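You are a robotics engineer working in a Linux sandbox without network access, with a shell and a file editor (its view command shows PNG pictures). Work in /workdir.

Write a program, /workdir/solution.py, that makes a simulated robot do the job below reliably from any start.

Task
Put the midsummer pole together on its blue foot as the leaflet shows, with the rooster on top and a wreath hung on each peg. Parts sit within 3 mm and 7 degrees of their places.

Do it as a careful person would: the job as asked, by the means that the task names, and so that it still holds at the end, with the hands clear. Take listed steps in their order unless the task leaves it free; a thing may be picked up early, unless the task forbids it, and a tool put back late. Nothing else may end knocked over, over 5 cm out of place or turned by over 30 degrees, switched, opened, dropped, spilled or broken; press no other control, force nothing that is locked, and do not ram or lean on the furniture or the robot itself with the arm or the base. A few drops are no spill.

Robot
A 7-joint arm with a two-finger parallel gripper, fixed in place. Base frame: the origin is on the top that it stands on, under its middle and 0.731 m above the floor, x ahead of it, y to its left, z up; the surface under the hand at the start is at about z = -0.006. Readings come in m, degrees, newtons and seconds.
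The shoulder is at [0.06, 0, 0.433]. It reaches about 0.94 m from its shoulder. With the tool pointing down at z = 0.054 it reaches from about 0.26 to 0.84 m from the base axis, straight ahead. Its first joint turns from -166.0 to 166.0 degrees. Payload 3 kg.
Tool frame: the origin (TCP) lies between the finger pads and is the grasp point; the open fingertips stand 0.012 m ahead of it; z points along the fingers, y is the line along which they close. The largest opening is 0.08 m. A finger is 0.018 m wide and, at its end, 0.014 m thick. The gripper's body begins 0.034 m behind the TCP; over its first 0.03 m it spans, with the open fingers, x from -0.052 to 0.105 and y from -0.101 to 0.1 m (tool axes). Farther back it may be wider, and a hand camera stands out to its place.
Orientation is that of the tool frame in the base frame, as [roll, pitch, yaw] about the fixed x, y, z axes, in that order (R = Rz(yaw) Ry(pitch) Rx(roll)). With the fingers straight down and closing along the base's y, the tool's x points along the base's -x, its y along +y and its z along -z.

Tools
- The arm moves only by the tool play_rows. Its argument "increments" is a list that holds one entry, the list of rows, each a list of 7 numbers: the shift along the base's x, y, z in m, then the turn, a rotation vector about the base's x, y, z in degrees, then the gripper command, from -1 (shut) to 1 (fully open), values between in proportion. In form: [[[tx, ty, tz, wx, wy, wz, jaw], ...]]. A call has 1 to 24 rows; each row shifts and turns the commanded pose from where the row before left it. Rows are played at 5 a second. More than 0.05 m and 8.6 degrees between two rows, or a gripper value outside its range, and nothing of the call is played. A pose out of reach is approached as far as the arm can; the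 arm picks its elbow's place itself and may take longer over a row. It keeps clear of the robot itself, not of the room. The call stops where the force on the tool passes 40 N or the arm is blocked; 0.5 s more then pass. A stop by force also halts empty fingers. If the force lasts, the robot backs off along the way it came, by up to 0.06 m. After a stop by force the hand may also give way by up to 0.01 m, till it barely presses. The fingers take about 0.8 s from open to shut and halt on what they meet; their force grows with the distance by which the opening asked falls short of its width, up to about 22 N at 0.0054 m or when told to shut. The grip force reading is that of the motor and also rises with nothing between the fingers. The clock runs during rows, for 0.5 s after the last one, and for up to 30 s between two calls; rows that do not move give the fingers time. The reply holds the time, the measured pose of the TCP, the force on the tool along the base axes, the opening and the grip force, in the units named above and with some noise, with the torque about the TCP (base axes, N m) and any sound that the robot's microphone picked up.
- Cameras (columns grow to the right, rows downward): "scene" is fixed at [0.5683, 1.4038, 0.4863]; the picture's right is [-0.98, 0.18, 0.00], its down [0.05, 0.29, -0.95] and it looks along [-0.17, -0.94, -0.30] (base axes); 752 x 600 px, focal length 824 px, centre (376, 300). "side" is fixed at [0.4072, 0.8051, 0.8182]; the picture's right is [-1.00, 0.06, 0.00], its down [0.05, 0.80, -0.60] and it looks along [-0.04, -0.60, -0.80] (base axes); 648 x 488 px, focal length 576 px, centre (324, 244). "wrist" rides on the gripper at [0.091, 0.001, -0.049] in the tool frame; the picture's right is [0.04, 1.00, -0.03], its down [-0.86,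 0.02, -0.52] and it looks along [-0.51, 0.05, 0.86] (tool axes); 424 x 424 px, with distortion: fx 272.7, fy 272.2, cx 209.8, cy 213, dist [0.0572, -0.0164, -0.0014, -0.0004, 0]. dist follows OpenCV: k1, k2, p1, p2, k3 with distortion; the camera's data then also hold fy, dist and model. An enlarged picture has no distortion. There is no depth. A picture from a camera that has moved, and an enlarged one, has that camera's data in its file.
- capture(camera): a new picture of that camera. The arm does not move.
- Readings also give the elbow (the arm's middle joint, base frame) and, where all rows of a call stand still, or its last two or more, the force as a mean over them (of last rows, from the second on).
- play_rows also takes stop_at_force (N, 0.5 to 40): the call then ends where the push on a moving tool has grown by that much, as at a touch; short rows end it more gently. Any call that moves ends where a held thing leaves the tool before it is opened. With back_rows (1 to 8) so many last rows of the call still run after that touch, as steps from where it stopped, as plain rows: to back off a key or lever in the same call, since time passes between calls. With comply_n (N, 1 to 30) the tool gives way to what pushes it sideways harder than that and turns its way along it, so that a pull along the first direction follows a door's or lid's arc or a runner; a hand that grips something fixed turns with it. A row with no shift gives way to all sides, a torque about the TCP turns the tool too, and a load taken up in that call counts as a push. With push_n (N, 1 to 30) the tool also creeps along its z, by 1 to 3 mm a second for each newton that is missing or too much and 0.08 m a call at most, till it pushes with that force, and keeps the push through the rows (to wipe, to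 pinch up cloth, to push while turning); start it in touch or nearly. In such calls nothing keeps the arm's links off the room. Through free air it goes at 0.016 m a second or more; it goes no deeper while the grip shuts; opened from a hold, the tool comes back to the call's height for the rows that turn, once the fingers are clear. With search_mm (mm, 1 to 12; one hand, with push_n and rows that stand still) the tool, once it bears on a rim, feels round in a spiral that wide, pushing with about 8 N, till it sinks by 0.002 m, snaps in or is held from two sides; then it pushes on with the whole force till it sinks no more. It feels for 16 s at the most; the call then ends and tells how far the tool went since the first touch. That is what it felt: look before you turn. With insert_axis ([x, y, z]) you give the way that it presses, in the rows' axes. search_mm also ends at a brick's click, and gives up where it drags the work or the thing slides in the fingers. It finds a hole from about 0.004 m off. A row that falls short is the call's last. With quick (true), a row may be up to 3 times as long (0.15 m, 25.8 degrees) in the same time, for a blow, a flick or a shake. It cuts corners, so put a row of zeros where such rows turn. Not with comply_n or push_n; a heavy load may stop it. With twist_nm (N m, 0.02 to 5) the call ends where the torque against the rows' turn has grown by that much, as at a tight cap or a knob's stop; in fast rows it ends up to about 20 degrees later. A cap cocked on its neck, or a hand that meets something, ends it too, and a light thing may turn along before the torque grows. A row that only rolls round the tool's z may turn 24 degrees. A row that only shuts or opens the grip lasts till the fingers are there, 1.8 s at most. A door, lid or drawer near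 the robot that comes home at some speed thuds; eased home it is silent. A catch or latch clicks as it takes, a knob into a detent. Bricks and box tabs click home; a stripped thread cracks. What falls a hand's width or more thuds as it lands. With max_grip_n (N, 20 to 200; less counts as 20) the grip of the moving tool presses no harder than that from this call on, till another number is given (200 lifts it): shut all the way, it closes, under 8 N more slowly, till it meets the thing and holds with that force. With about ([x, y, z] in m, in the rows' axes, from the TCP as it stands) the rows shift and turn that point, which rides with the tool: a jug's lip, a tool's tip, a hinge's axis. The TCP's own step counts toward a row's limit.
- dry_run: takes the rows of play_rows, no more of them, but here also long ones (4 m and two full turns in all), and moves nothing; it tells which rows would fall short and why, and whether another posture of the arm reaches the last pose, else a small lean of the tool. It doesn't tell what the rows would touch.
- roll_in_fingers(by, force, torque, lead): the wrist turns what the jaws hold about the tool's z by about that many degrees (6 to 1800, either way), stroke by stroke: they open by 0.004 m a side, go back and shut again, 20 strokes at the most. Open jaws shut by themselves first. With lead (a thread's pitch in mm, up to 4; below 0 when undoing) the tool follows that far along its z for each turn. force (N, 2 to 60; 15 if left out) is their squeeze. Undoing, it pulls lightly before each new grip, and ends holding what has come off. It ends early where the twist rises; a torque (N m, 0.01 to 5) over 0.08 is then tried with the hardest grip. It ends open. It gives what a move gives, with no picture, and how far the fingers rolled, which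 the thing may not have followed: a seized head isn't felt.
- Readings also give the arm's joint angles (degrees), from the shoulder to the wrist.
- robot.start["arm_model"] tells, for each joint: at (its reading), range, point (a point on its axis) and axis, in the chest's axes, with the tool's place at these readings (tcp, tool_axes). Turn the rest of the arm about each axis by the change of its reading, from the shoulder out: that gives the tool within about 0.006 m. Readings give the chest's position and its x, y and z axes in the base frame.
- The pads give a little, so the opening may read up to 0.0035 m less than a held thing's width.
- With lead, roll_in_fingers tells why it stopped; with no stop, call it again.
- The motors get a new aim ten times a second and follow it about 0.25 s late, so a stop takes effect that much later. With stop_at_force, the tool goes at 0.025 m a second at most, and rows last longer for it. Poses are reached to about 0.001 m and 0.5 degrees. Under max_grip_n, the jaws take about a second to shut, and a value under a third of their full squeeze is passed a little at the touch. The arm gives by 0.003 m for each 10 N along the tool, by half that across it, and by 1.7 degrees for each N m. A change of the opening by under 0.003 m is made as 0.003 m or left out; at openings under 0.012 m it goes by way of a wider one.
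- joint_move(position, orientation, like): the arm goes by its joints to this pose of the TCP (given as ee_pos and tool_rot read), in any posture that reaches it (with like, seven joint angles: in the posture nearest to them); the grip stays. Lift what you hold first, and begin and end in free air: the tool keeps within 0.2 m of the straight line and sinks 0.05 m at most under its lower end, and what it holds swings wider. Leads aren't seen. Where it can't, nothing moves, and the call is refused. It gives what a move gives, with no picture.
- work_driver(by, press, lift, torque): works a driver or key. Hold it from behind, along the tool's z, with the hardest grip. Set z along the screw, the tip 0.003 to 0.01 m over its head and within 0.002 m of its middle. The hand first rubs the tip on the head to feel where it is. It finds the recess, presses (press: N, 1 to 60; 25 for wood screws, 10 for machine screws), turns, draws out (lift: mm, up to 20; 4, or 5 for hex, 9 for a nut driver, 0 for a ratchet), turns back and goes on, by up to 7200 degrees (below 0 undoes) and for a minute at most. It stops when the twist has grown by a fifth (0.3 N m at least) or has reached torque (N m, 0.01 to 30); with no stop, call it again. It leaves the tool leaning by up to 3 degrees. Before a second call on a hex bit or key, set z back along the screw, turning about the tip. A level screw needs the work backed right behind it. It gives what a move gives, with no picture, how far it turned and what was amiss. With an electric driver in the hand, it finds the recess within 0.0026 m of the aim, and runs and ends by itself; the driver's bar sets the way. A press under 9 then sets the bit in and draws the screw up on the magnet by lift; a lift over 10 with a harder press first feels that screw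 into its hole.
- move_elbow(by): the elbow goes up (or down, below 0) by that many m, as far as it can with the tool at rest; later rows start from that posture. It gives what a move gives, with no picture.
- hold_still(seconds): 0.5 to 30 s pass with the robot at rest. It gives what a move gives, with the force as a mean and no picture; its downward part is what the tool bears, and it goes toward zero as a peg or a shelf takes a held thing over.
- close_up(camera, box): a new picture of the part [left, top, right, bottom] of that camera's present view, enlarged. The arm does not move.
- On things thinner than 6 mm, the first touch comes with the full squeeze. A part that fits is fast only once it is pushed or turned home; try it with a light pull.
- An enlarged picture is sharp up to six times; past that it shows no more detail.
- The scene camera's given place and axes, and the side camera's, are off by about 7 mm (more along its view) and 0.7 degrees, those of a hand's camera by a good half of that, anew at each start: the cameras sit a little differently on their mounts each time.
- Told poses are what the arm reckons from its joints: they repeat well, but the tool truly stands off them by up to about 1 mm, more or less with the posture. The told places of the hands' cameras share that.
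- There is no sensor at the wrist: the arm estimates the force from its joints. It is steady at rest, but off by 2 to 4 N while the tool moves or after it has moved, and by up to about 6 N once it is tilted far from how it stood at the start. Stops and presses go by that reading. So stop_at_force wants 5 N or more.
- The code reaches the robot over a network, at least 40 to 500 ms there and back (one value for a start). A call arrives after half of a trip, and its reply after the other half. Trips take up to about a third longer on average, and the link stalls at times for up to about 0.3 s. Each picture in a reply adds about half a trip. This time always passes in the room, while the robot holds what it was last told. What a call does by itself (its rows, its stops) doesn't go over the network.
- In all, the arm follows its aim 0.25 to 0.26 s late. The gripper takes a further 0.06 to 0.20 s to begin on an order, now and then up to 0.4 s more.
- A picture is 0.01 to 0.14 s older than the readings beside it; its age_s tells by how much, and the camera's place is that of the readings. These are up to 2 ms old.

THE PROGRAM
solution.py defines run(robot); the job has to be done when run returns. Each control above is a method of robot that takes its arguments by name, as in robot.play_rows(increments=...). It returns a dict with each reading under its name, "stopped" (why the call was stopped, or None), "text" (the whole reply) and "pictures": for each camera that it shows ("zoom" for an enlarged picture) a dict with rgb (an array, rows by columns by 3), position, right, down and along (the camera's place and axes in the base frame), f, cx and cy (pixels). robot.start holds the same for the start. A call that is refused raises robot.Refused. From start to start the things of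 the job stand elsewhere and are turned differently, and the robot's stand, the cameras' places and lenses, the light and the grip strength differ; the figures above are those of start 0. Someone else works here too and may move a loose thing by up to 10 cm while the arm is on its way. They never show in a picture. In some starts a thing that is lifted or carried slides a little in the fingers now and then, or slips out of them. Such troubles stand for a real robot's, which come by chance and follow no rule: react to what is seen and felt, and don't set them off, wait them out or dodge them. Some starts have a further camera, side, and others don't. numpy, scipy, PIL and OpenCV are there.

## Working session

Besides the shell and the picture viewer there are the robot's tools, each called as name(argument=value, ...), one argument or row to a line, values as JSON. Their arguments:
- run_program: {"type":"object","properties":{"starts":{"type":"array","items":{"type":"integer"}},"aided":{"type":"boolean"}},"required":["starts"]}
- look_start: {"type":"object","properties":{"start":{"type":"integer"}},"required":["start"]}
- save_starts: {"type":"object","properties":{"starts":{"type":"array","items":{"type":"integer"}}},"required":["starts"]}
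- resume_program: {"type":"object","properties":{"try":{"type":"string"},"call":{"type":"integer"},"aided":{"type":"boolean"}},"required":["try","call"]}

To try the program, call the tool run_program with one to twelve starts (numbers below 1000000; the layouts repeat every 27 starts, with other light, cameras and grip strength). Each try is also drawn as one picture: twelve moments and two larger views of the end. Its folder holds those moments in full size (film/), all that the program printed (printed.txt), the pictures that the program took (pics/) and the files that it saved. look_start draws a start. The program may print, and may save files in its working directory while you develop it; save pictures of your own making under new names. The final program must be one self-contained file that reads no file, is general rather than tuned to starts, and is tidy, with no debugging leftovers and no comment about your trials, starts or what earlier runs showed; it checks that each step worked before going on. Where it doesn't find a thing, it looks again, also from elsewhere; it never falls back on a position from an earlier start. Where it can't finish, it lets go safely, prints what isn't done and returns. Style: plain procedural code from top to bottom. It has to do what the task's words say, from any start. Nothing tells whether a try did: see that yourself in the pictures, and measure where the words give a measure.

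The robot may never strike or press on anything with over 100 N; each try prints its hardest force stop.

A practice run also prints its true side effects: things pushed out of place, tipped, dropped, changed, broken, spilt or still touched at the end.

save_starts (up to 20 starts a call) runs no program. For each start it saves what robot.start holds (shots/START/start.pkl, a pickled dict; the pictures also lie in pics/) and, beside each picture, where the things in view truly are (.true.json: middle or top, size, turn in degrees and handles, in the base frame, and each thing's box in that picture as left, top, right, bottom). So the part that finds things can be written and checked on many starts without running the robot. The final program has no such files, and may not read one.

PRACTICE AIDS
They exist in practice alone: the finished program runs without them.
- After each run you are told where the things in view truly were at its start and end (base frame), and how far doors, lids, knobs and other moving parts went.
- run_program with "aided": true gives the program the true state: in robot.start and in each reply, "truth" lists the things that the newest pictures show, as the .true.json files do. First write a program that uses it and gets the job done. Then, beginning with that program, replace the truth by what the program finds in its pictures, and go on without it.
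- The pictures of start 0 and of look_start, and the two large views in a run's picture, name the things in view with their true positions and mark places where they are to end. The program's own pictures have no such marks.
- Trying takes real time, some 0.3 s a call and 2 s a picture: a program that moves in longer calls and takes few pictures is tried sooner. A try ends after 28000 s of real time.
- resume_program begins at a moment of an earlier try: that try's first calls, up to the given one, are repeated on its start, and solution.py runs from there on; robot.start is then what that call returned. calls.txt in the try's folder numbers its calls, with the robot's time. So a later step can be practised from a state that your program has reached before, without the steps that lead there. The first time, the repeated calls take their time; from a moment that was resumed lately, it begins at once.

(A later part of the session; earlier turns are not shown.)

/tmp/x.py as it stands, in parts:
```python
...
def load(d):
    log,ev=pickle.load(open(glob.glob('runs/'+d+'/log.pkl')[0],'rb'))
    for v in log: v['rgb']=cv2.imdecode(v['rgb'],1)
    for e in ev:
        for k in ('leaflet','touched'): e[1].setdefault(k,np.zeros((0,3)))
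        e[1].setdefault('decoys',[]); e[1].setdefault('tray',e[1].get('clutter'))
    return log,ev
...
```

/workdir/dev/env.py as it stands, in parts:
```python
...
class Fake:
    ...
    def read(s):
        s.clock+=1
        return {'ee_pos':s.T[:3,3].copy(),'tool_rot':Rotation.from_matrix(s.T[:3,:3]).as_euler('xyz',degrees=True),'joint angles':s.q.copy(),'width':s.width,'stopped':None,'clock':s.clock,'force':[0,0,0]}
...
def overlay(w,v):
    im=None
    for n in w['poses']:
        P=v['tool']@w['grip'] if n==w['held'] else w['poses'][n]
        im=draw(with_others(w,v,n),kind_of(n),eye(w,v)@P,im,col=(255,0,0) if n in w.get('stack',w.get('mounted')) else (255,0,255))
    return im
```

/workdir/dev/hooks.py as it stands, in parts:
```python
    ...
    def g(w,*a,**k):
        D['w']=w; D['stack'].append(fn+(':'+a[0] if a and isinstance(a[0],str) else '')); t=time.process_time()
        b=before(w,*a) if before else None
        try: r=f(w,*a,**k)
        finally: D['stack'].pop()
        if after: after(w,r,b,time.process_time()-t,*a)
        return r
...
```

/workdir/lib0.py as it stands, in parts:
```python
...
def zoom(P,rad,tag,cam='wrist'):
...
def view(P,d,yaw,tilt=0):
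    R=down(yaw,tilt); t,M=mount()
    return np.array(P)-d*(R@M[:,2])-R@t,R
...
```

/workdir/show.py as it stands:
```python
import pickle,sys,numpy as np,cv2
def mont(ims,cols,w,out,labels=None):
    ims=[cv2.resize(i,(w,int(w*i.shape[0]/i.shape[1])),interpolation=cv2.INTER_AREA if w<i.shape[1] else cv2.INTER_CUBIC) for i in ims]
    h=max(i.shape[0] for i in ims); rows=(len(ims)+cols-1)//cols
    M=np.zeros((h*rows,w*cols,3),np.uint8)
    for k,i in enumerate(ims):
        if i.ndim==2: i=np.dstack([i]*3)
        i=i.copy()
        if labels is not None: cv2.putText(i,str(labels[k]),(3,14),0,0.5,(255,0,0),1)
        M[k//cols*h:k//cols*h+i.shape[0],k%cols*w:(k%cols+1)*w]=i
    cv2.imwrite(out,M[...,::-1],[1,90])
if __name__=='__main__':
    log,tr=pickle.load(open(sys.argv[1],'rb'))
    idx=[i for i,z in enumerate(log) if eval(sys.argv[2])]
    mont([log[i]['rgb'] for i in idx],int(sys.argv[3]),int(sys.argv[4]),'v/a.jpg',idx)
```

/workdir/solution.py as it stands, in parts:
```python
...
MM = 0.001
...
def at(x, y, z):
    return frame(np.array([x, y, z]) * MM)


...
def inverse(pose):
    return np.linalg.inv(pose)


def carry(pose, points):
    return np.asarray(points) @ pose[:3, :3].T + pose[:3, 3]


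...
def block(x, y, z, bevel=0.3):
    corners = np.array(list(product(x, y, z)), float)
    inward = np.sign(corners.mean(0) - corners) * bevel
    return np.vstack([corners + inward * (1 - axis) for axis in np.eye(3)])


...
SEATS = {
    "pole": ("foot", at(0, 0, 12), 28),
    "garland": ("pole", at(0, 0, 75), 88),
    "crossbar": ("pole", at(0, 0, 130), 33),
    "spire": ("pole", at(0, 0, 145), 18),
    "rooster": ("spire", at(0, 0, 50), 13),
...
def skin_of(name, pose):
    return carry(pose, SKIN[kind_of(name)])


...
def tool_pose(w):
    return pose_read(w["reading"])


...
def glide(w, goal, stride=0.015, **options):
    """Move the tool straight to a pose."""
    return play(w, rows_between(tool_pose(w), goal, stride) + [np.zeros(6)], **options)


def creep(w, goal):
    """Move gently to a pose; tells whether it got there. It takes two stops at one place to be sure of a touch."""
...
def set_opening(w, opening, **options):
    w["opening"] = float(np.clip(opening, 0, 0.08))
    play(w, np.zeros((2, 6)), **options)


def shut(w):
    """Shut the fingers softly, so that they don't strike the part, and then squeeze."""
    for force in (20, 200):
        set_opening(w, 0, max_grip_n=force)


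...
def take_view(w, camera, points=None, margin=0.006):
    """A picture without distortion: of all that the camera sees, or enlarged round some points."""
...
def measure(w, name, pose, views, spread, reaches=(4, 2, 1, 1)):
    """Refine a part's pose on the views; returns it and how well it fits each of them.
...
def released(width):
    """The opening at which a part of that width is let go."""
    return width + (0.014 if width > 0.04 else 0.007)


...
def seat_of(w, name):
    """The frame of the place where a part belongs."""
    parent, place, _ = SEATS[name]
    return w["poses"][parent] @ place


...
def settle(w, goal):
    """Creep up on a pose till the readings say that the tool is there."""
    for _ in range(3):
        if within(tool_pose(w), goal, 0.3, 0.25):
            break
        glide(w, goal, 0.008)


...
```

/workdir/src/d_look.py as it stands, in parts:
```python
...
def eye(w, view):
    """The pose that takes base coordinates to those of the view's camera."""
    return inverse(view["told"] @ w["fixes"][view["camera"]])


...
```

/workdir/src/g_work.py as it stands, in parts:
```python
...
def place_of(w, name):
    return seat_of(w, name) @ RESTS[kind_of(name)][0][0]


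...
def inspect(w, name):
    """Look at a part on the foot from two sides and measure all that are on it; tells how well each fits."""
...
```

View /workdir/v/u1.png

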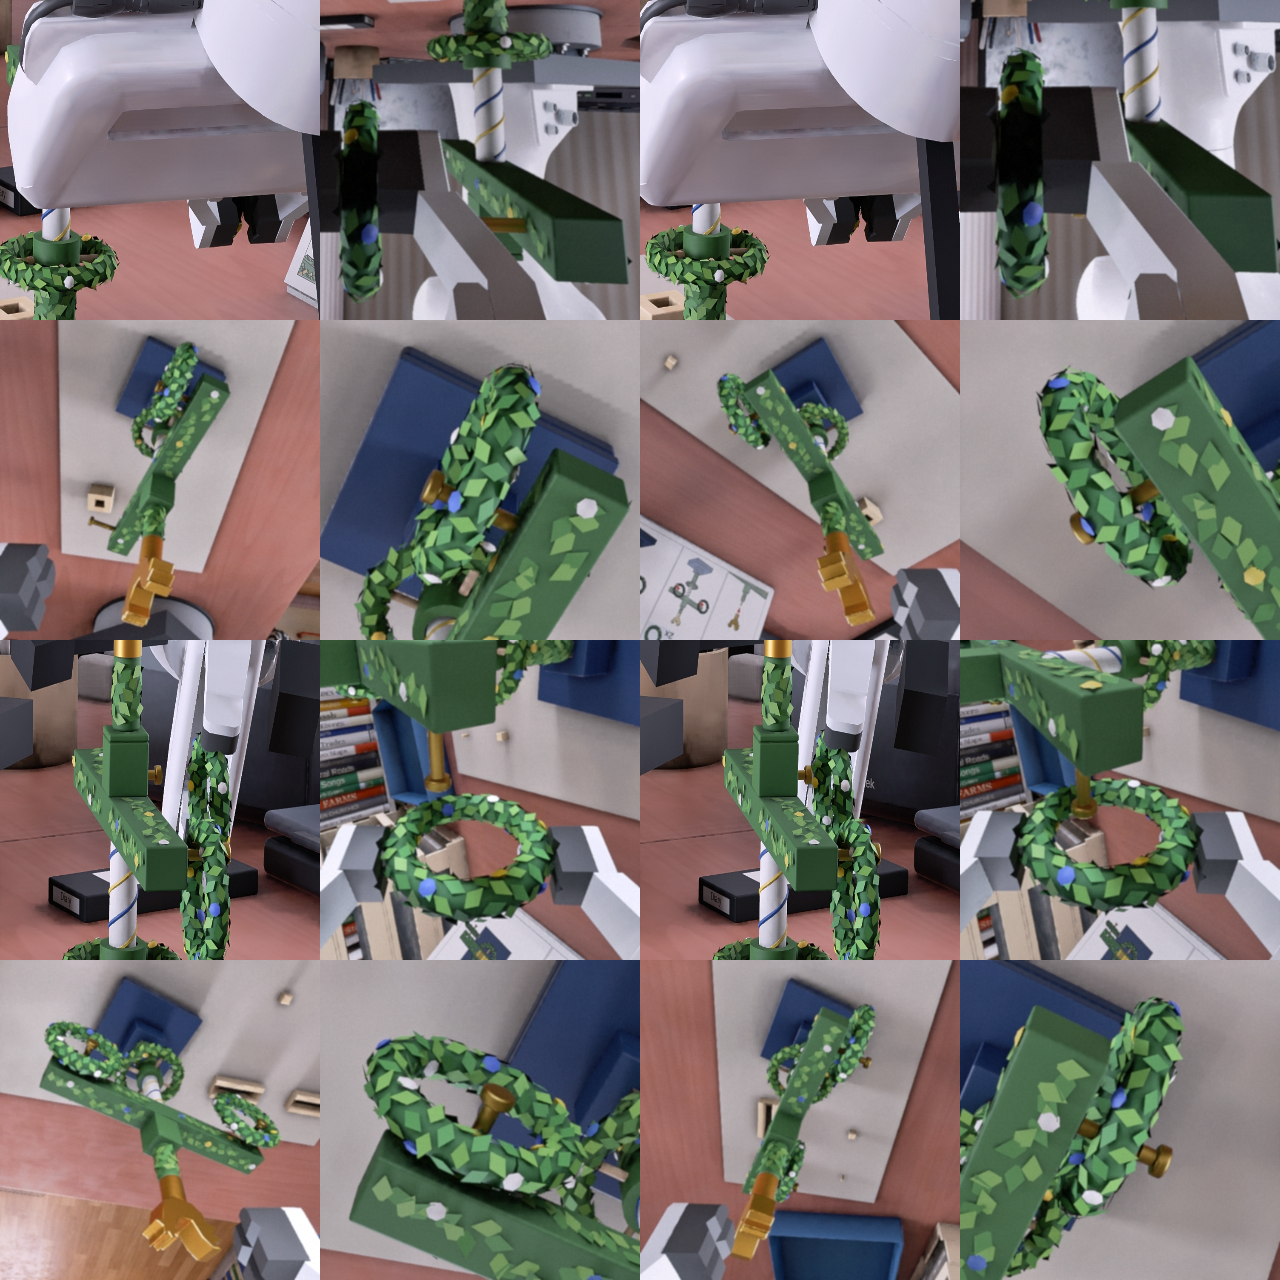

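save_starts(
  starts=[2764],
)

```text
shots/2764: start.pkl, pics/000_scene.true.json, pics/000_wrist.true.json, pics/000_side.true.json
```

```bash
cd /workdir && cat > dev/rel.py <<'E'

import pickle
np.set_printoptions(precision=1,suppress=True,linewidth=200)
class Proxy:
    def __init__(s,r,st): s.r=r; s.start=st
    def __getattr__(s,k): return getattr(s.r,k)
def resume(robot,d,s,e):
    log,ev=pickle.load(open(f'/workdir/runs/{d}_start{s}/log.pkl','rb'))
    w=ev[e][1]; w['robot']=Proxy(robot,pickle.load(open(f'/workdir/shots/{s}/start.pkl','rb'))); w['reading']=robot.start
    return w
def rel(w,name,tag):
    pts=np.vstack([skin_of(name,w['poses'][name]),carry(seat_of(w,name),block((-28,28),(-10,30),(0,25))*MM)])
    v=take_view(w,'wrist',pts)
    bar,s1=measure(w,'crossbar',w['poses']['crossbar'],[v],(1.5,1.5,1.5,.3,.3,.3))
    wr,s2=measure(w,name,w['poses'][name],[v],(2,2,1,3,3,3),(6,4,2,1,1))
    p=inverse(bar@SEATS[name][1])@wr
    print(tag,'%.0f'%w['reading']['clock'],'on bar',p[:3,3]/MM,'axis',np.degrees(p[[0,2],2]),'bar moved',(inverse(seat_of(w,name))@bar@SEATS[name][1])[:3,3]/MM,s1,s2)
def run(robot):
    w=resume(robot,'054',2764,62); name='first wreath'
    w['opening']=0; home=tool_pose(w); print(w['reading']['width'])
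    rel(w,name,'held')
    set_opening(w,released(w['held width']))
    rel(w,name,'open')
    glide(w,home@at(0,0,-45),0.006)
    rel(w,name,'back')
    for k in range(3):
        w['reading']=robot.hold_still(seconds=5); rel(w,name,'wait')
    for k in range(4):
        creep(w,home); settle(w,home); shut(w); rel(w,name,'held')
        set_opening(w,released(w['held width'])); rel(w,name,'open')
        glide(w,home@at(0,0,-45),0.006); rel(w,name,'back')
E
cat src/*.py dev/rel.py > solution.py
```

```text
(no output)
```

resume_program(
  try="054_start2764",
  call=406,
)

```text
start 2764: the program ran to its end; ended at 653 s after 55 calls; force stops 0; side effects: none; picture: runs/056_start2764/film.png
truly, at the start (base frame, m): pole foot middle [0.41, -0.299, 0.021], turned 122.0 degrees; leafy pole middle [0.314, -0.12, 0.083], turned 129.0 degrees; spoked garland middle [0.234, -0.047, 0.008], turned -124.0 degrees; leafy crossbar middle [0.217, -0.193, 0.009], turned 123.0 degrees; pole spire middle [0.5, -0.265, 0.033], turned 110.0 degrees; gilt rooster middle [0.609, -0.431, 0.022], turned -178.0 degrees; flower wreath middle [0.469, -0.412, 0.027], turned 138.0 degrees; flower wreath middle [0.538, -0.474, 0.027], turned 138.0 degrees; midsummer pole board middle [0.394, -0.275, 0.008], turned -42.0 degrees
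truly, at the end (base frame, m): pole foot middle [0.41, -0.299, 0.021], turned 122.0 degrees; leafy pole middle [0.41, -0.3, 0.095], turned -58.0 degrees; spoked garland middle [0.411, -0.3, 0.095], turned -58.0 degrees; leafy crossbar middle [0.421, -0.295, 0.151], turned 122.0 degrees; pole spire middle [0.412, -0.301, 0.19], turned 120.0 degrees; gilt rooster middle [0.413, -0.303, 0.229], turned 120.0 degrees; flower wreath middle [0.461, -0.346, 0.134], turned 123.0 degrees; flower wreath middle [0.538, -0.474, 0.027], turned 138.0 degrees; midsummer pole board middle [0.394, -0.275, 0.008], turned -42.0 degrees; in tray middle [0.779, -0.52, 0.018], turned -35.0 degrees; midsummer pole leaflet middle [0.661, -0.034, 0.128], turned -42.0 degrees
truly, parts that move: disc player lid turns from 0 (shut) to 75 (open) degrees: -0 at the start, -0 to -0 on the way, -0 at the end
0.0086
held 577 on bar [-1.9 -1.9  0. ] axis [-0.6 -0.9] bar moved [0.2 1.1 0.5] [0.6] [0.8]
open 578 on bar [-2.2 -1.6 -0.9] axis [0.  0.1] bar moved [1.3 0.3 0. ] [0.6] [0.7]
back 581 on bar [-1.1 -1.9  0. ] axis [-0.4 -0.3] bar moved [ 0.1  0.4 -0.9] [0.8] [0.8]
wait 587 on bar [-1.1 -1.9 -0.2] axis [-0.5 -0.5] bar moved [ 0.1  0.5 -1. ] [0.8] [0.8]
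wait 593 on bar [-0.9 -1.7 -0.2] axis [-0.  -0.3] bar moved [ 0.1  0.5 -1. ] [0.8] [0.8]
wait 599 on bar [-0.9 -1.8 -0.1] axis [-0.4 -0.4] bar moved [ 0.2  0.5 -0.9] [0.8] [0.8]
held 608 on bar [-2.8 -0.7 -1.3] axis [ 0.3 -0.7] bar moved [1.2 0.4 0.2] [0.6] [0.7]
open 610 on bar [-2.9 -0.7 -1. ] axis [ 0.5 -0.4] bar moved [1.6 0.3 0.1] [0.6] [0.8]
back 613 on bar [-1.7 -0.8 -0. ] axis [ 0.4 -0.4] bar moved [ 0.3  0.9 -0.7] [0.8] [0.8]
held 622 on bar [-2.4 -0.9 -0.8] axis [-0.9 -0.2] bar moved [ 0.3  0.5 -0.1] [0.6] [0.8]
open 623 on bar [-2.8 -0.5 -0.8] axis [-0.2 -0.3] bar moved [1.4 0.4 0.1] [0.6] [0.7]
back 626 on bar [-0.5 -0.7 -0.3] axis [-0.2 -0.1] bar moved [ 0.1  0.7 -1. ] [0.8] [0.8]
held 635 on bar [-1.9 -1.2 -0.7] axis [-0.6  0. ] bar moved [ 0.3  0.  -0.3] [0.6] [0.8]
open 637 on bar [-2.2 -0.9 -0.9] axis [-0.4  0. ] bar moved [ 1.5 -0.   0.2] [0.6] [0.7]
back 639 on bar [-1.  -1.4 -0.2] axis [-1.5 -0.2] bar moved [ 0.1  0.6 -1. ] [0.8] [0.8]
held 649 on bar [-2.8  0.2 -0.9] axis [-0.1  0.2] bar moved [ 0.5  0.2 -0. ] [0.6] [0.7]
open 650 on bar [-3.   0.8 -0.9] axis [ 0.8 -1. ] bar moved [ 1.3 -0.   0. ] [0.5] [0.7]
back 653 on bar [-1.   0.3  0.1] axis [-0.  -0.5] bar moved [ 0.3  0.6 -1.3] [0.7] [0.8]
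```

```bash
cd /workdir && cat > dev/u2.py <<'E'
exec(open('dev/env.py').read())
np.set_printoptions(precision=1)
def relfit(w,name,v,pose,bar):
    bar,s1=measure(w,'crossbar',bar,[v],(1.5,1.5,1.5,.3,.3,.3))
    wr,s2=measure(w,name,pose,[v],(2,2,1,3,3,3),(6,4,2,1,1))
    return (inverse(bar@SEATS[name][1])@wr)[:3,3]/MM
for d in sorted(glob.glob('runs/049_*')+glob.glob('runs/052_*')+glob.glob('runs/054_*')):
    log,ev=pickle.load(open(d+'/log.pkl','rb'))
    for i,(fn,w,a,_) in enumerate(ev):
        if fn=='inspect' and 'wreath' in a[0] and ev[i-1][0]=='sight_grip':
            n=a[0]; p=inverse(seat_of(w,n))@w['poses'][n]
            nxt=[e[1] for e in ev[i+1:i+2]]
            m=(inverse(seat_of(nxt[0],n))@nxt[0]['poses'][n])[:3,3]/MM if nxt and n in nxt[0]['poses'] else ''
            print(d[5:],i,n[:2],'w%.0f'%(w['held width']*1000),'tool err',p[:3,3]/MM,'inspected',m)
E
python3 - < dev/u2.py
```

```text
049_start2751 62 fi w9 tool err [-0.  -0.3  1.2] inspected [-1.7 -0.1  0.4]
049_start2751 71 se w9 tool err [ 0.1 -0.6  1.7] inspected [0. 0. 0.]
049_start2752 60 fi w9 tool err [ 0.3 -0.4  0.5] inspected [-1.4 -2.2 -0.2]
049_start2752 69 se w9 tool err [-0.1 -0.   0.7] inspected 
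049_start2753 92 fi w9 tool err [ 0.1 -0.5  1. ] inspected [-1.8 -0.3  0. ]
049_start2753 101 se w9 tool err [0.4 0.5 0.9] inspected 
049_start2754 70 fi w9 tool err [0.6 0.2 0.4] inspected [-1.4  2.   0.2]
049_start2754 79 se w53 tool err [0.1 0.3 0.8] inspected 
049_start2755 82 fi w9 tool err [0.4 0.  0.7] inspected [-2.1 -0.7  0.7]
049_start2755 91 se w9 tool err [-1.  -0.7  0.3] inspected [ 1.1 -1.1  1. ]
049_start2755 99 se w9 tool err [-0.6  0.1  0.5] inspected 
049_start2756 62 fi w8 tool err [-0.3 -0.1  0.5] inspected [-0.9 -0.5  0.9]
049_start2756 71 se w52 tool err [ 0.  -0.1  0.6] inspected 
049_start2757 72 fi w9 tool err [0.3 0.  1.4] inspected [-1.1 -0.6  0.5]
049_start2757 83 se w9 tool err [ 0.8 -0.2  0.9] inspected 
049_start2758 66 fi w9 tool err [ 0.5 -0.4  1.3] inspected [-1.2 -2.9  0.8]
049_start2758 75 se w52 tool err [0.3 0.5 0.7] inspected [1.1 0.6 1.4]
049_start2758 86 fi w9 tool err [-0.1 -0.4  1.3] inspected 
049_start2759 60 fi w52 tool err [0.2 0.3 0.9] inspected [-1.1  0.6  0.5]
049_start2759 71 se w9 tool err [0.1 0.  1. ] inspected [ 0.1 -1.7 -0.2]
049_start2760 64 fi w53 tool err [0.1 0.3 1.3] inspected [-1.   0.2 -0.5]
049_start2760 77 se w11 tool err [-0.7  0.   0.7] inspected [ 0.5  0.1 -0.6]
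049_start2761 64 fi w8 tool err [ 0.  -0.6  1.2] inspected [-2.  -1.3 -0.3]
049_start2761 75 se w52 tool err [-0.2  0.5  1.3] inspected 
049_start2762 81 fi w9 tool err [-0.2  0.1  0.5] inspected [-1.4  0.2  0.4]
049_start2762 91 se w54 tool err [-0.4 -0.9  0.4] inspected [-0.  0.  0.]
052_start2760 60 fi w53 tool err [ 0.2 -0.3  0.8] inspected [-1.3 -0.8 -0.2]
052_start2760 75 se w53 tool err [0.  0.1 1.2] inspected 
052_start33 61 fi w53 tool err [ 0.1 -0.2  1.5] inspected [-0.9 -0.8  0.7]
052_start33 80 se w52 tool err [0.8 0.5 0.4] inspected 
052_start5001 60 fi w53 tool err [-0.1  0.2  0.9] inspected [-0.3  0.8  0. ]
052_start5001 77 se w52 tool err [-0.2 -0.3  1.6] inspected 
052_start6 67 fi w54 tool err [0.1 0.3 1. ] inspected [-0.3 -0.   0.4]
052_start6 82 se w52 tool err [ 0.8 -0.2  0.8] inspected 
054_start2764 62 fi w9 tool err [-0.8 -0.6  0.7] inspected [-1.4 -1.8  1.4]
054_start2764 71 se w52 tool err [-0.4  0.5  0.3] inspected 
054_start2768 68 fi w52 tool err [ 0.  -0.1  1. ] inspected [-1.8 -0.5  0.9]
054_start2768 79 se w9 tool err [0.2 0.1 0.8] inspected 
054_start2769 68 fi w9 tool err [ 0.4  0.1 -0.1] inspected [-0.7  0.  -2.6]
054_start2769 77 se w54 tool err [0.  0.2 0.6] inspected 
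054_start2772 72 fi w9 tool err [-1.1 -0.2  1.4] inspected [-0.6 -0.7 -1.4]
054_start2772 85 se w53 tool err [0.6 0.3 0.8] inspected [-0.3 -0.1  0. ]
```

```bash
cd /workdir && cat > dev/u3.py <<'E'
exec(open('dev/env.py').read())
np.set_printoptions(precision=1)
ims=[]
for d,i in (('054_start2764',62),('049_start2758',66),('049_start2752',60),('049_start2754',70)):
    log,ev=load(d)
    w=dict(ev[i-1][1]); n=ev[i][2][0]; w['grip']=ev[i][1]['grip']
    v=log[ev[i-1][2][1][-1]]
    print(d,ev[i-1][2])
    bar,s1=measure(w,'crossbar',w['poses']['crossbar'],[v],(1.5,1.5,1.5,.3,.3,.3))
    P=v['tool']@w['grip']
    wr,s2=measure(w,n,P,[v],(2,2,1,3,3,3),(6,4,2,1,1))
    S=inverse(seat_of(w,n))
    print(' bar',(S@bar@SEATS[n][1])[:3,3]/MM,s1,'wreath',((S@wr)-(S@P))[:3,3]/MM,s2, 'cam',(S@inverse(eye(w,v)))[:3,3]/MM)
    ims.append(cv2.resize(overlay(w,v),(640,640),interpolation=cv2.INTER_AREA))
cv2.imwrite('v/u1.png',np.vstack([np.hstack(ims[i:i+2]) for i in range(0,len(ims),2)])[...,::-1])
E
python3 - < dev/u3.py
```

```text
054_start2764 ['first wreath', [95, 96]]
 bar [1.1 0.5 0.5] [0.8] wreath [ 0. -0. -0.] [0.8] cam [-129.2  -20.2  -26. ]
049_start2758 ['first wreath', [97, 98]]
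 bar [-0.6 -0.3 -0.3] [0.8] wreath [0.4 0.7 0.1] [0.7] cam [-117.3  -17.1  -29.4]
049_start2752 ['first wreath', [91, 92]]
 bar [2.3 1.1 0.9] [0.8] wreath [-0.2 -0.1 -0.1] [0.8] cam [-134.9  -27.9  -32.3]
049_start2754 ['first wreath', [101, 102]]
 bar [0.1 0.1 0. ] [0.8] wreath [-0.3 -0.  -0.2] [0.7] cam [-128.6  -27.9  -14.3]
```

View /workdir/v/u1.png

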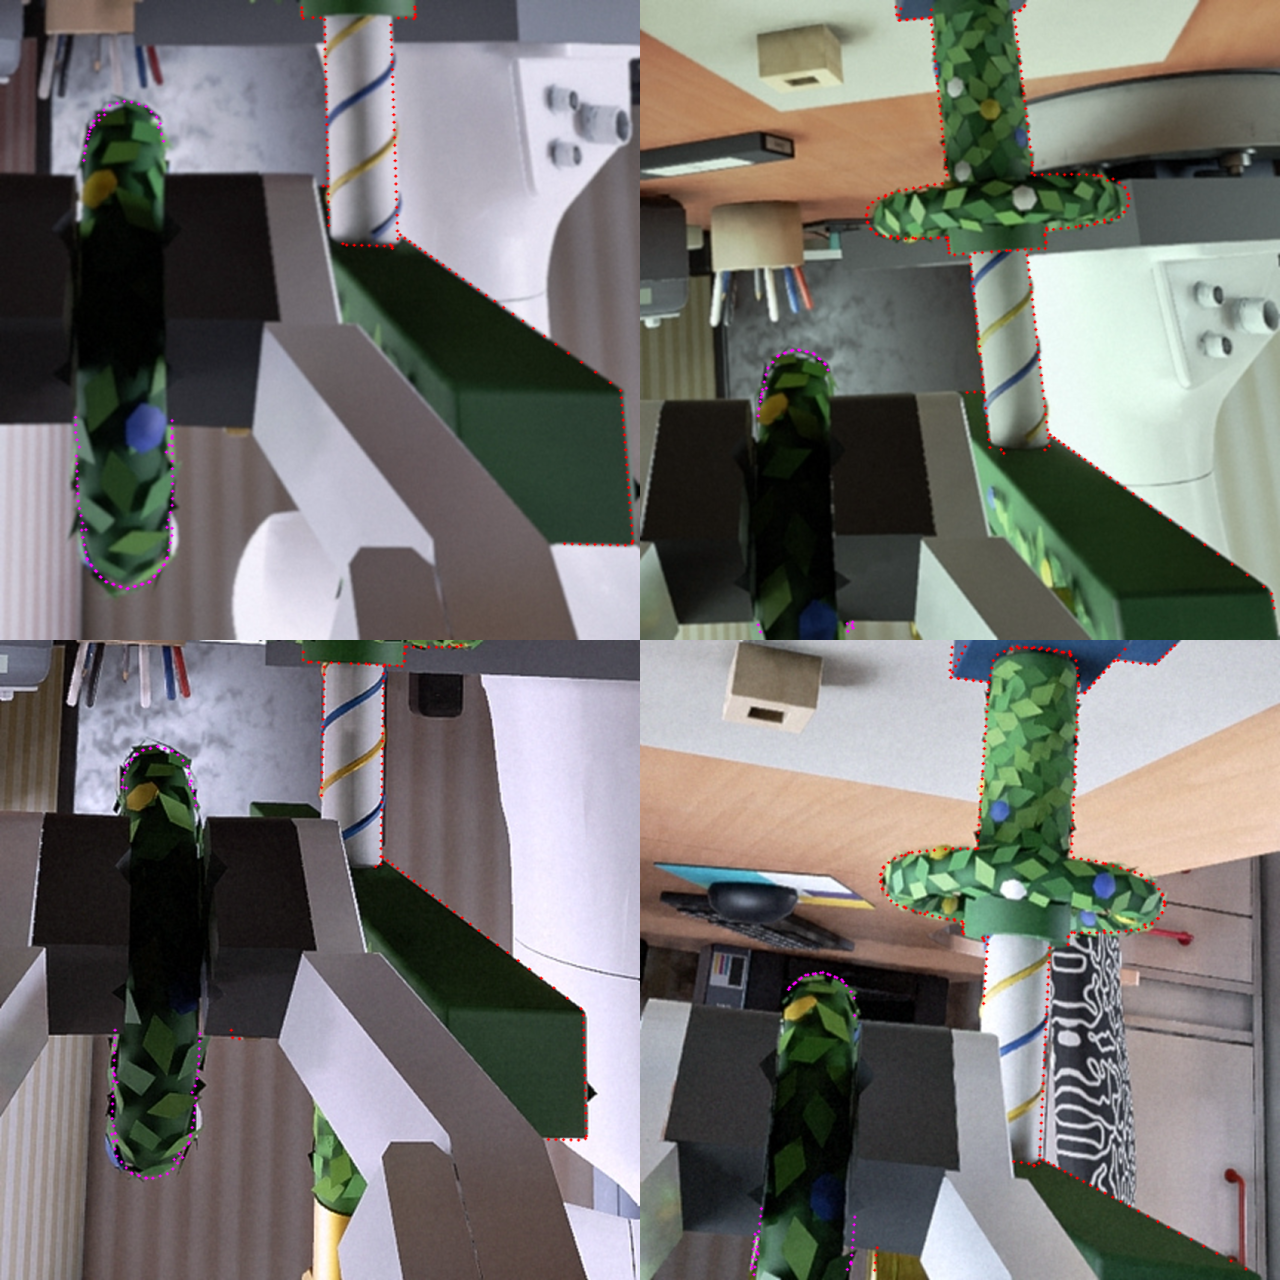

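```bash
cd /workdir && ls runs/054_start2764 runs/053_start2772 && cat > dev/u4.py <<'E'
exec(open('dev/env.py').read())
np.set_printoptions(precision=1)
def pinned(w,name,view):
    pose=w['poses'][name]
    seen,s=measure(w,name,pose,[view],(1,1,1,0.1,0.1,0.1))
    return {**view,'told':pose@inverse(seen)@view['told']}
def redo(d):
    log,ev=load(d); out=[]
    groups=[]
    for v in log:
        if v['tag'].split('/')[-1].startswith('inspect'):
            if not groups or len(groups[-1])==4: groups.append([])
            groups[-1].append(v)
    ins=[(i,e) for i,e in enumerate(ev) if e[0]=='inspect']
    if len(ins)!=len(groups): return d+' mismatch'
    for (i,(fn,w,a,_)),views in zip(ins,groups):
        if 'wreath' not in a[0]: continue
        it=iter(views); g=globals(); g['take_view']=lambda *a:next(it); g['go_and_face']=lambda *a:None; g['set_opening']=lambda *a:None
        n=a[0]
        try: inspect(w,n)
        except Trouble: continue
        S=inverse(seat_of(w,n)); old=(S@w['poses'][n])[:3,3]/MM
        pv=[pinned(w,'crossbar',v) for v in views[1::2]]
        sp=(3,3,2,3,3,5)
        new=(S@measure(w,n,w['poses'][n],pv,sp)[0])[:3,3]/MM
        each=[(S@measure(w,n,place_of(w,n),[v],(2,2,0.3,1,1,3))[0])[1,3]/MM for v in pv]
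        ang=[np.degrees(np.arcsin((lambda c:c[1]/np.linalg.norm(c))((S@inverse(eye(w,v)))[:3,3]))) for v in pv]
        o=[m for m in w['stack'] if 'wreath' in m and m!=n]
        oth=(inverse(seat_of(w,o[0]))@w['poses'][o[0]])[:3,3]/MM if o else ''
        out.append(f"{d} {i} {n[:2]} w{w['held width']*1000:.0f} old {old} new {new} each {np.array(each)} ang {np.array(ang).round()} other {oth}")
    return '\n'.join(out)
import multiprocessing as mp
with mp.get_context('fork').Pool(4) as p:
    for r in p.map(redo,[d[5:] for d in sorted(glob.glob('runs/049_*')+glob.glob('runs/052_*')+glob.glob('runs/054_*'))]): print(r)
E
python3 - < dev/u4.py | sed 's/  */ /g; s/_start/ /'
```

```text
runs/053_start2772:
calls.txt
film
film.png
pics
printed.txt
solution.py

runs/054_start2764:
calls.txt
film
film.png
log.pkl
out.txt
pics
printed.txt
solution.py
049 2751 62 fi w9 old [-1.7 -0.1 0.3] new [-1.6 -0. 0.3] each [-0.1 0. ] ang [ -9. -11.] other 
049 2751 71 se w9 old [ 0.5 -0.5 -0.3] new [ 0.3 -0.5 -0.6] each [-0.3 -0.8] ang [ 0. -22.] other [-0.2 0.5 -0.5]
049 2751 72 se w9 old [ 0.5 -0.7 -0.3] new [ 0.4 -0.7 -1. ] each [-1. -0.8] ang [-19. -10.] other [-0.5 -0.1 -0.4]
049 2752 60 fi w9 old [-1.4 -2.2 -0.2] new [-1.1 -2.2 -0.9] each [-2.6 -1.9] ang [-17. 9.] other 
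049 2752 69 se w9 old [ 1.2 -0.2 0.3] new [ 1.1 -0.2 -0.1] each [ 0.2 -0.4] ang [ 5. -20.] other [-0.5 -2.3 -0.7]
049 2753 92 fi w9 old [-1.8 -0.3 0. ] new [-1.4 -0.4 -0.1] each [-0.7 -0.5] ang [-16. -28.] other 
049 2753 101 se w9 old [-0.2 0.8 -1.4] new [-0.4 0.9 -1.5] each [0.9 0.2] ang [ -3. -26.] other [-0.9 0.8 -1.2]
049 2754 70 fi w9 old [-1.4 1.9 0.3] new [-1.4 1.6 0.4] each [1.6 1.6] ang [ -9. -28.] other 
049 2754 79 se w53 old [1. 0.4 0.1] new [ 0.6 0.3 -0.4] each [0. 0.2] ang [-28. -19.] other [0.2 1.7 0.1]
049 2755 82 fi w9 old [-2.1 -0.7 0.6] new [-2.3 -0.7 0.6] each [-0.7 -0.5] ang [-27. -6.] other 
049 2755 91 se w9 old [ 1.2 -2.2 0.8] new [ 0.7 -2.2 -0.2] each [-1.8 -2.3] ang [ 7. -20.] other [-0.5 -0.4 -0.5]
049 2755 99 se w9 old [-0. -0.4 1.4] new [-0. 0.1 0.4] each [0.4 0.2] ang [ -6. -27.] other [-0.8 -0.3 -0.2]
049 2756 62 fi w8 old [-0.9 -0.5 0.7] new [-1. -0.5 0.6] each [-0.5 -0.5] ang [-12. -0.] other 
049 2756 71 se w52 old [ 0.9 -0.1 -0. ] new [ 0.7 -0.1 -0.3] each [-0.6 -0.1] ang [-21. 12.] other [ 0.1 -0.5 0.2]
049 2757 72 fi w9 old [-1.1 -0.6 0.4] new [-0.8 -0.3 0. ] each [-0.7 -0.3] ang [-25. -4.] other 
049 2757 83 se w9 old [ 0.1 -0.3 0.7] new [ 0.2 -0.1 -0.1] each [-0.2 -0.1] ang [-24. -3.] other [-1.3 -0.5 -0.1]
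049 2758 66 fi w9 old [-1.2 -2.9 0.7] new [-1.2 -2.9 0.3] each [-3.3 -2.9] ang [-12. 13.] other 
049 2758 75 se w52 old [1. 0.5 1.6] new [0.9 0.7 1. ] each [1.1 1. ] ang [ -0. -23.] other [-0.4 -3.4 -0.3]
049 2758 76 fi w52 old [-0.2 -2.9 -0.3] new [-0.1 -3. -0.6] each [-3.6 -2.8] ang [-27. -1.] other [0.1 1.1 0.2]
049 2758 86 fi w9 old [-1. -0.4 0.7] new [-0.6 -0.5 0.4] each [-0.2 -0.3] ang [-13. -26.] other [-0. 1.5 -0.6]
049 2759 60 fi w52 old [-1.1 0.7 0.5] new [-1. 0.6 0.6] each [0.8 0.6] ang [-15. -15.] other 
049 2759 71 se w9 old [ 0.2 -1.6 -0.2] new [ 0.1 -1.8 -0.2] each [-1.6 -1.9] ang [ 6. -22.] other [-1.3 1.4 -1.4]
049 2759 72 fi w9 old [-0.8 0.7 -0.3] new [-0.7 0.8 -0.3] each [0.8 0.7] ang [-21. -4.] other [ 0.4 -1.7 -0.5]
049 2760 64 fi w53 old [-1. 0.2 -0.5] new [-0.8 0.4 -0.7] each [ 0.6 -0.1] ang [ 2. -32.] other 
049 2760 77 se w11 old [ 0.5 0.1 -0.7] new [ 0.3 0.3 -0.7] each [0.4 0.5] ang [12. 8.] other [ 0.9 -0.9 -0.3]
049 2760 99 se w38 old [ 0.7 0.7 -0.5] new [ 0.3 0.9 -0.5] each [0.1 0.6] ang [-24. 2.] other [0.4 0.4 0.4]
049 2760 100 se w38 old [ 0.3 1.3 -0.3] new [ 0.2 1.3 -0.5] each [0.8 1.4] ang [-24. 4.] other [-0.5 -0.2 -0.3]
049 2761 64 fi w8 old [-2.1 -1.4 -0.4] new [-1.8 -1.4 -0.3] each [-1.5 -1.3] ang [-4. 4.] other 
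049 2761 75 se w52 old [1. 0.3 0.7] new [0.3 0.7 0.1] each [1.3 0.4] ang [ 5. -23.] other [ 0.2 -2.2 0.2]
049 2762 81 fi w9 old [-1.4 0.2 0.4] new [-1. 0.1 0.1] each [0.3 0.1] ang [-26. -1.] other 
049 2762 91 se w54 old [ 0.9 -0.6 1. ] new [ 0.6 -0.8 -0.1] each [-0.7 -0.9] ang [-25. -14.] other [-0.5 0.2 0.4]
049 2762 92 se w54 old [ 1. -0.8 0.8] new [ 0.9 -0.5 -0.1] each [-0.3 -0.6] ang [ -1. -27.] other [-0.4 -0.1 -0.7]
052 2760 60 fi w53 old [-1.3 -0.8 -0.2] new [-1.2 -0.5 -0.5] each [-0.2 -0.9] ang [ 1. -33.] other 
052 2760 75 se w53 old [ 0.9 0.6 -0.5] new [ 0.9 0.6 -0.5] each [-0. 0.8] ang [-25. 1.] other [ 0. -0.3 0.3]
052 33 61 fi w53 old [-0.9 -0.8 0.6] new [-0.7 -0.6 0.3] each [-0.2 -0.4] ang [ 1. -28.] other 
052 33 80 se w52 old [ 0. -0. 0.3] new [-0.4 0.1 0.5] each [-0.1 0.5] ang [-15. 4.] other [-0.6 -0.3 -0.7]
052 5001 60 fi w53 old [-0.4 0.8 -0. ] new [-0.1 0.8 -0.3] each [0.8 0.6] ang [ 5. -22.] other 
052 5001 77 se w52 old [-0.1 -1.5 1.3] new [-0.2 -1.3 0.4] each [-1.2 -1.2] ang [-21. -11.] other [-1.2 0.1 0.9]
052 6 67 fi w54 old [-0.3 -0. 0.3] new [ 0. 0.1 -0.1] each [0.2 0. ] ang [ 4. -22.] other 
052 6 82 se w52 old [ 0.7 1.5 -0.6] new [ 0.5 1.3 -0.6] each [0.9 1.4] ang [-29. 4.] other [-0.4 -0.6 1.3]
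054 2764 62 fi w9 old [-1.4 -1.8 1.3] new [-1. -1.9 0.6] each [-2.3 -1.8] ang [-9. 16.] other 
054 2764 71 se w52 old [1.4 0.7 1.2] new [0.9 0.6 0.2] each [0.4 0.9] ang [-23. 9.] other [ 0. -2.1 0.2]
054 2768 68 fi w52 old [-1.8 -0.6 0.9] new [-1.8 -0.5 0.4] each [-0.5 -0.5] ang [-19. -1.] other 
054 2768 79 se w9 old [-0.1 -0.1 0.6] new [ 0.4 -0.1 -0.3] each [-0.3 -0. ] ang [-19. -2.] other [-1.1 -0.3 -0.9]
054 2769 68 fi w9 old [-0.8 0. -2.5] new [-0.6 0. -2.8] each [-0.3 -0.1] ang [-6. -1.] other 
054 2769 77 se w54 old [ 1.4 -1.5 0.8] new [ 0.9 -1.3 0.1] each [-1.1 -1.3] ang [-29. -11.] other [ 0.1 -0.2 -0.1]
054 2772 72 fi w9 old [-0.6 -0.7 -1.4] new [-0.8 -0.4 -0.8] each [-0.2 -0.9] ang [ 8. -24.] other 
054 2772 85 se w53 old [-0.4 -0.1 0.1] new [-0.6 -0.3 0.2] each [-0.2 -0.2] ang [-18. -24.] other [-1.6 0.1 -1.9]
054 2772 86 fi w53 old [-0. -0.5 0.1] new [-0.2 -0.5 -0.5] each [-0.8 -0.6] ang [-25. -7.] other [ 1.7 1.7 -2.9]
```

```bash
cd /workdir && ls runs/056_start2764/pics | grep png | tr '\n' ' ' && python3 - <<'E'
import cv2,glob,numpy as np
f=sorted(glob.glob('runs/056_start2764/pics/*zoom.png'))[-18:]
cv2.imwrite('v/u1.png',np.hstack([cv2.resize(cv2.imread(x),(420,420)) for x in f[:3]]))
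E
```

```text
454_zoom.png 456_zoom.png 458_zoom.png 460_zoom.png 462_zoom.png 465_zoom.png 472_zoom.png 474_zoom.png 476_zoom.png 483_zoom.png 485_zoom.png 487_zoom.png 495_zoom.png 497_zoom.png 499_zoom.png 506_zoom.png 508_zoom.png 510_zoom.png 
```

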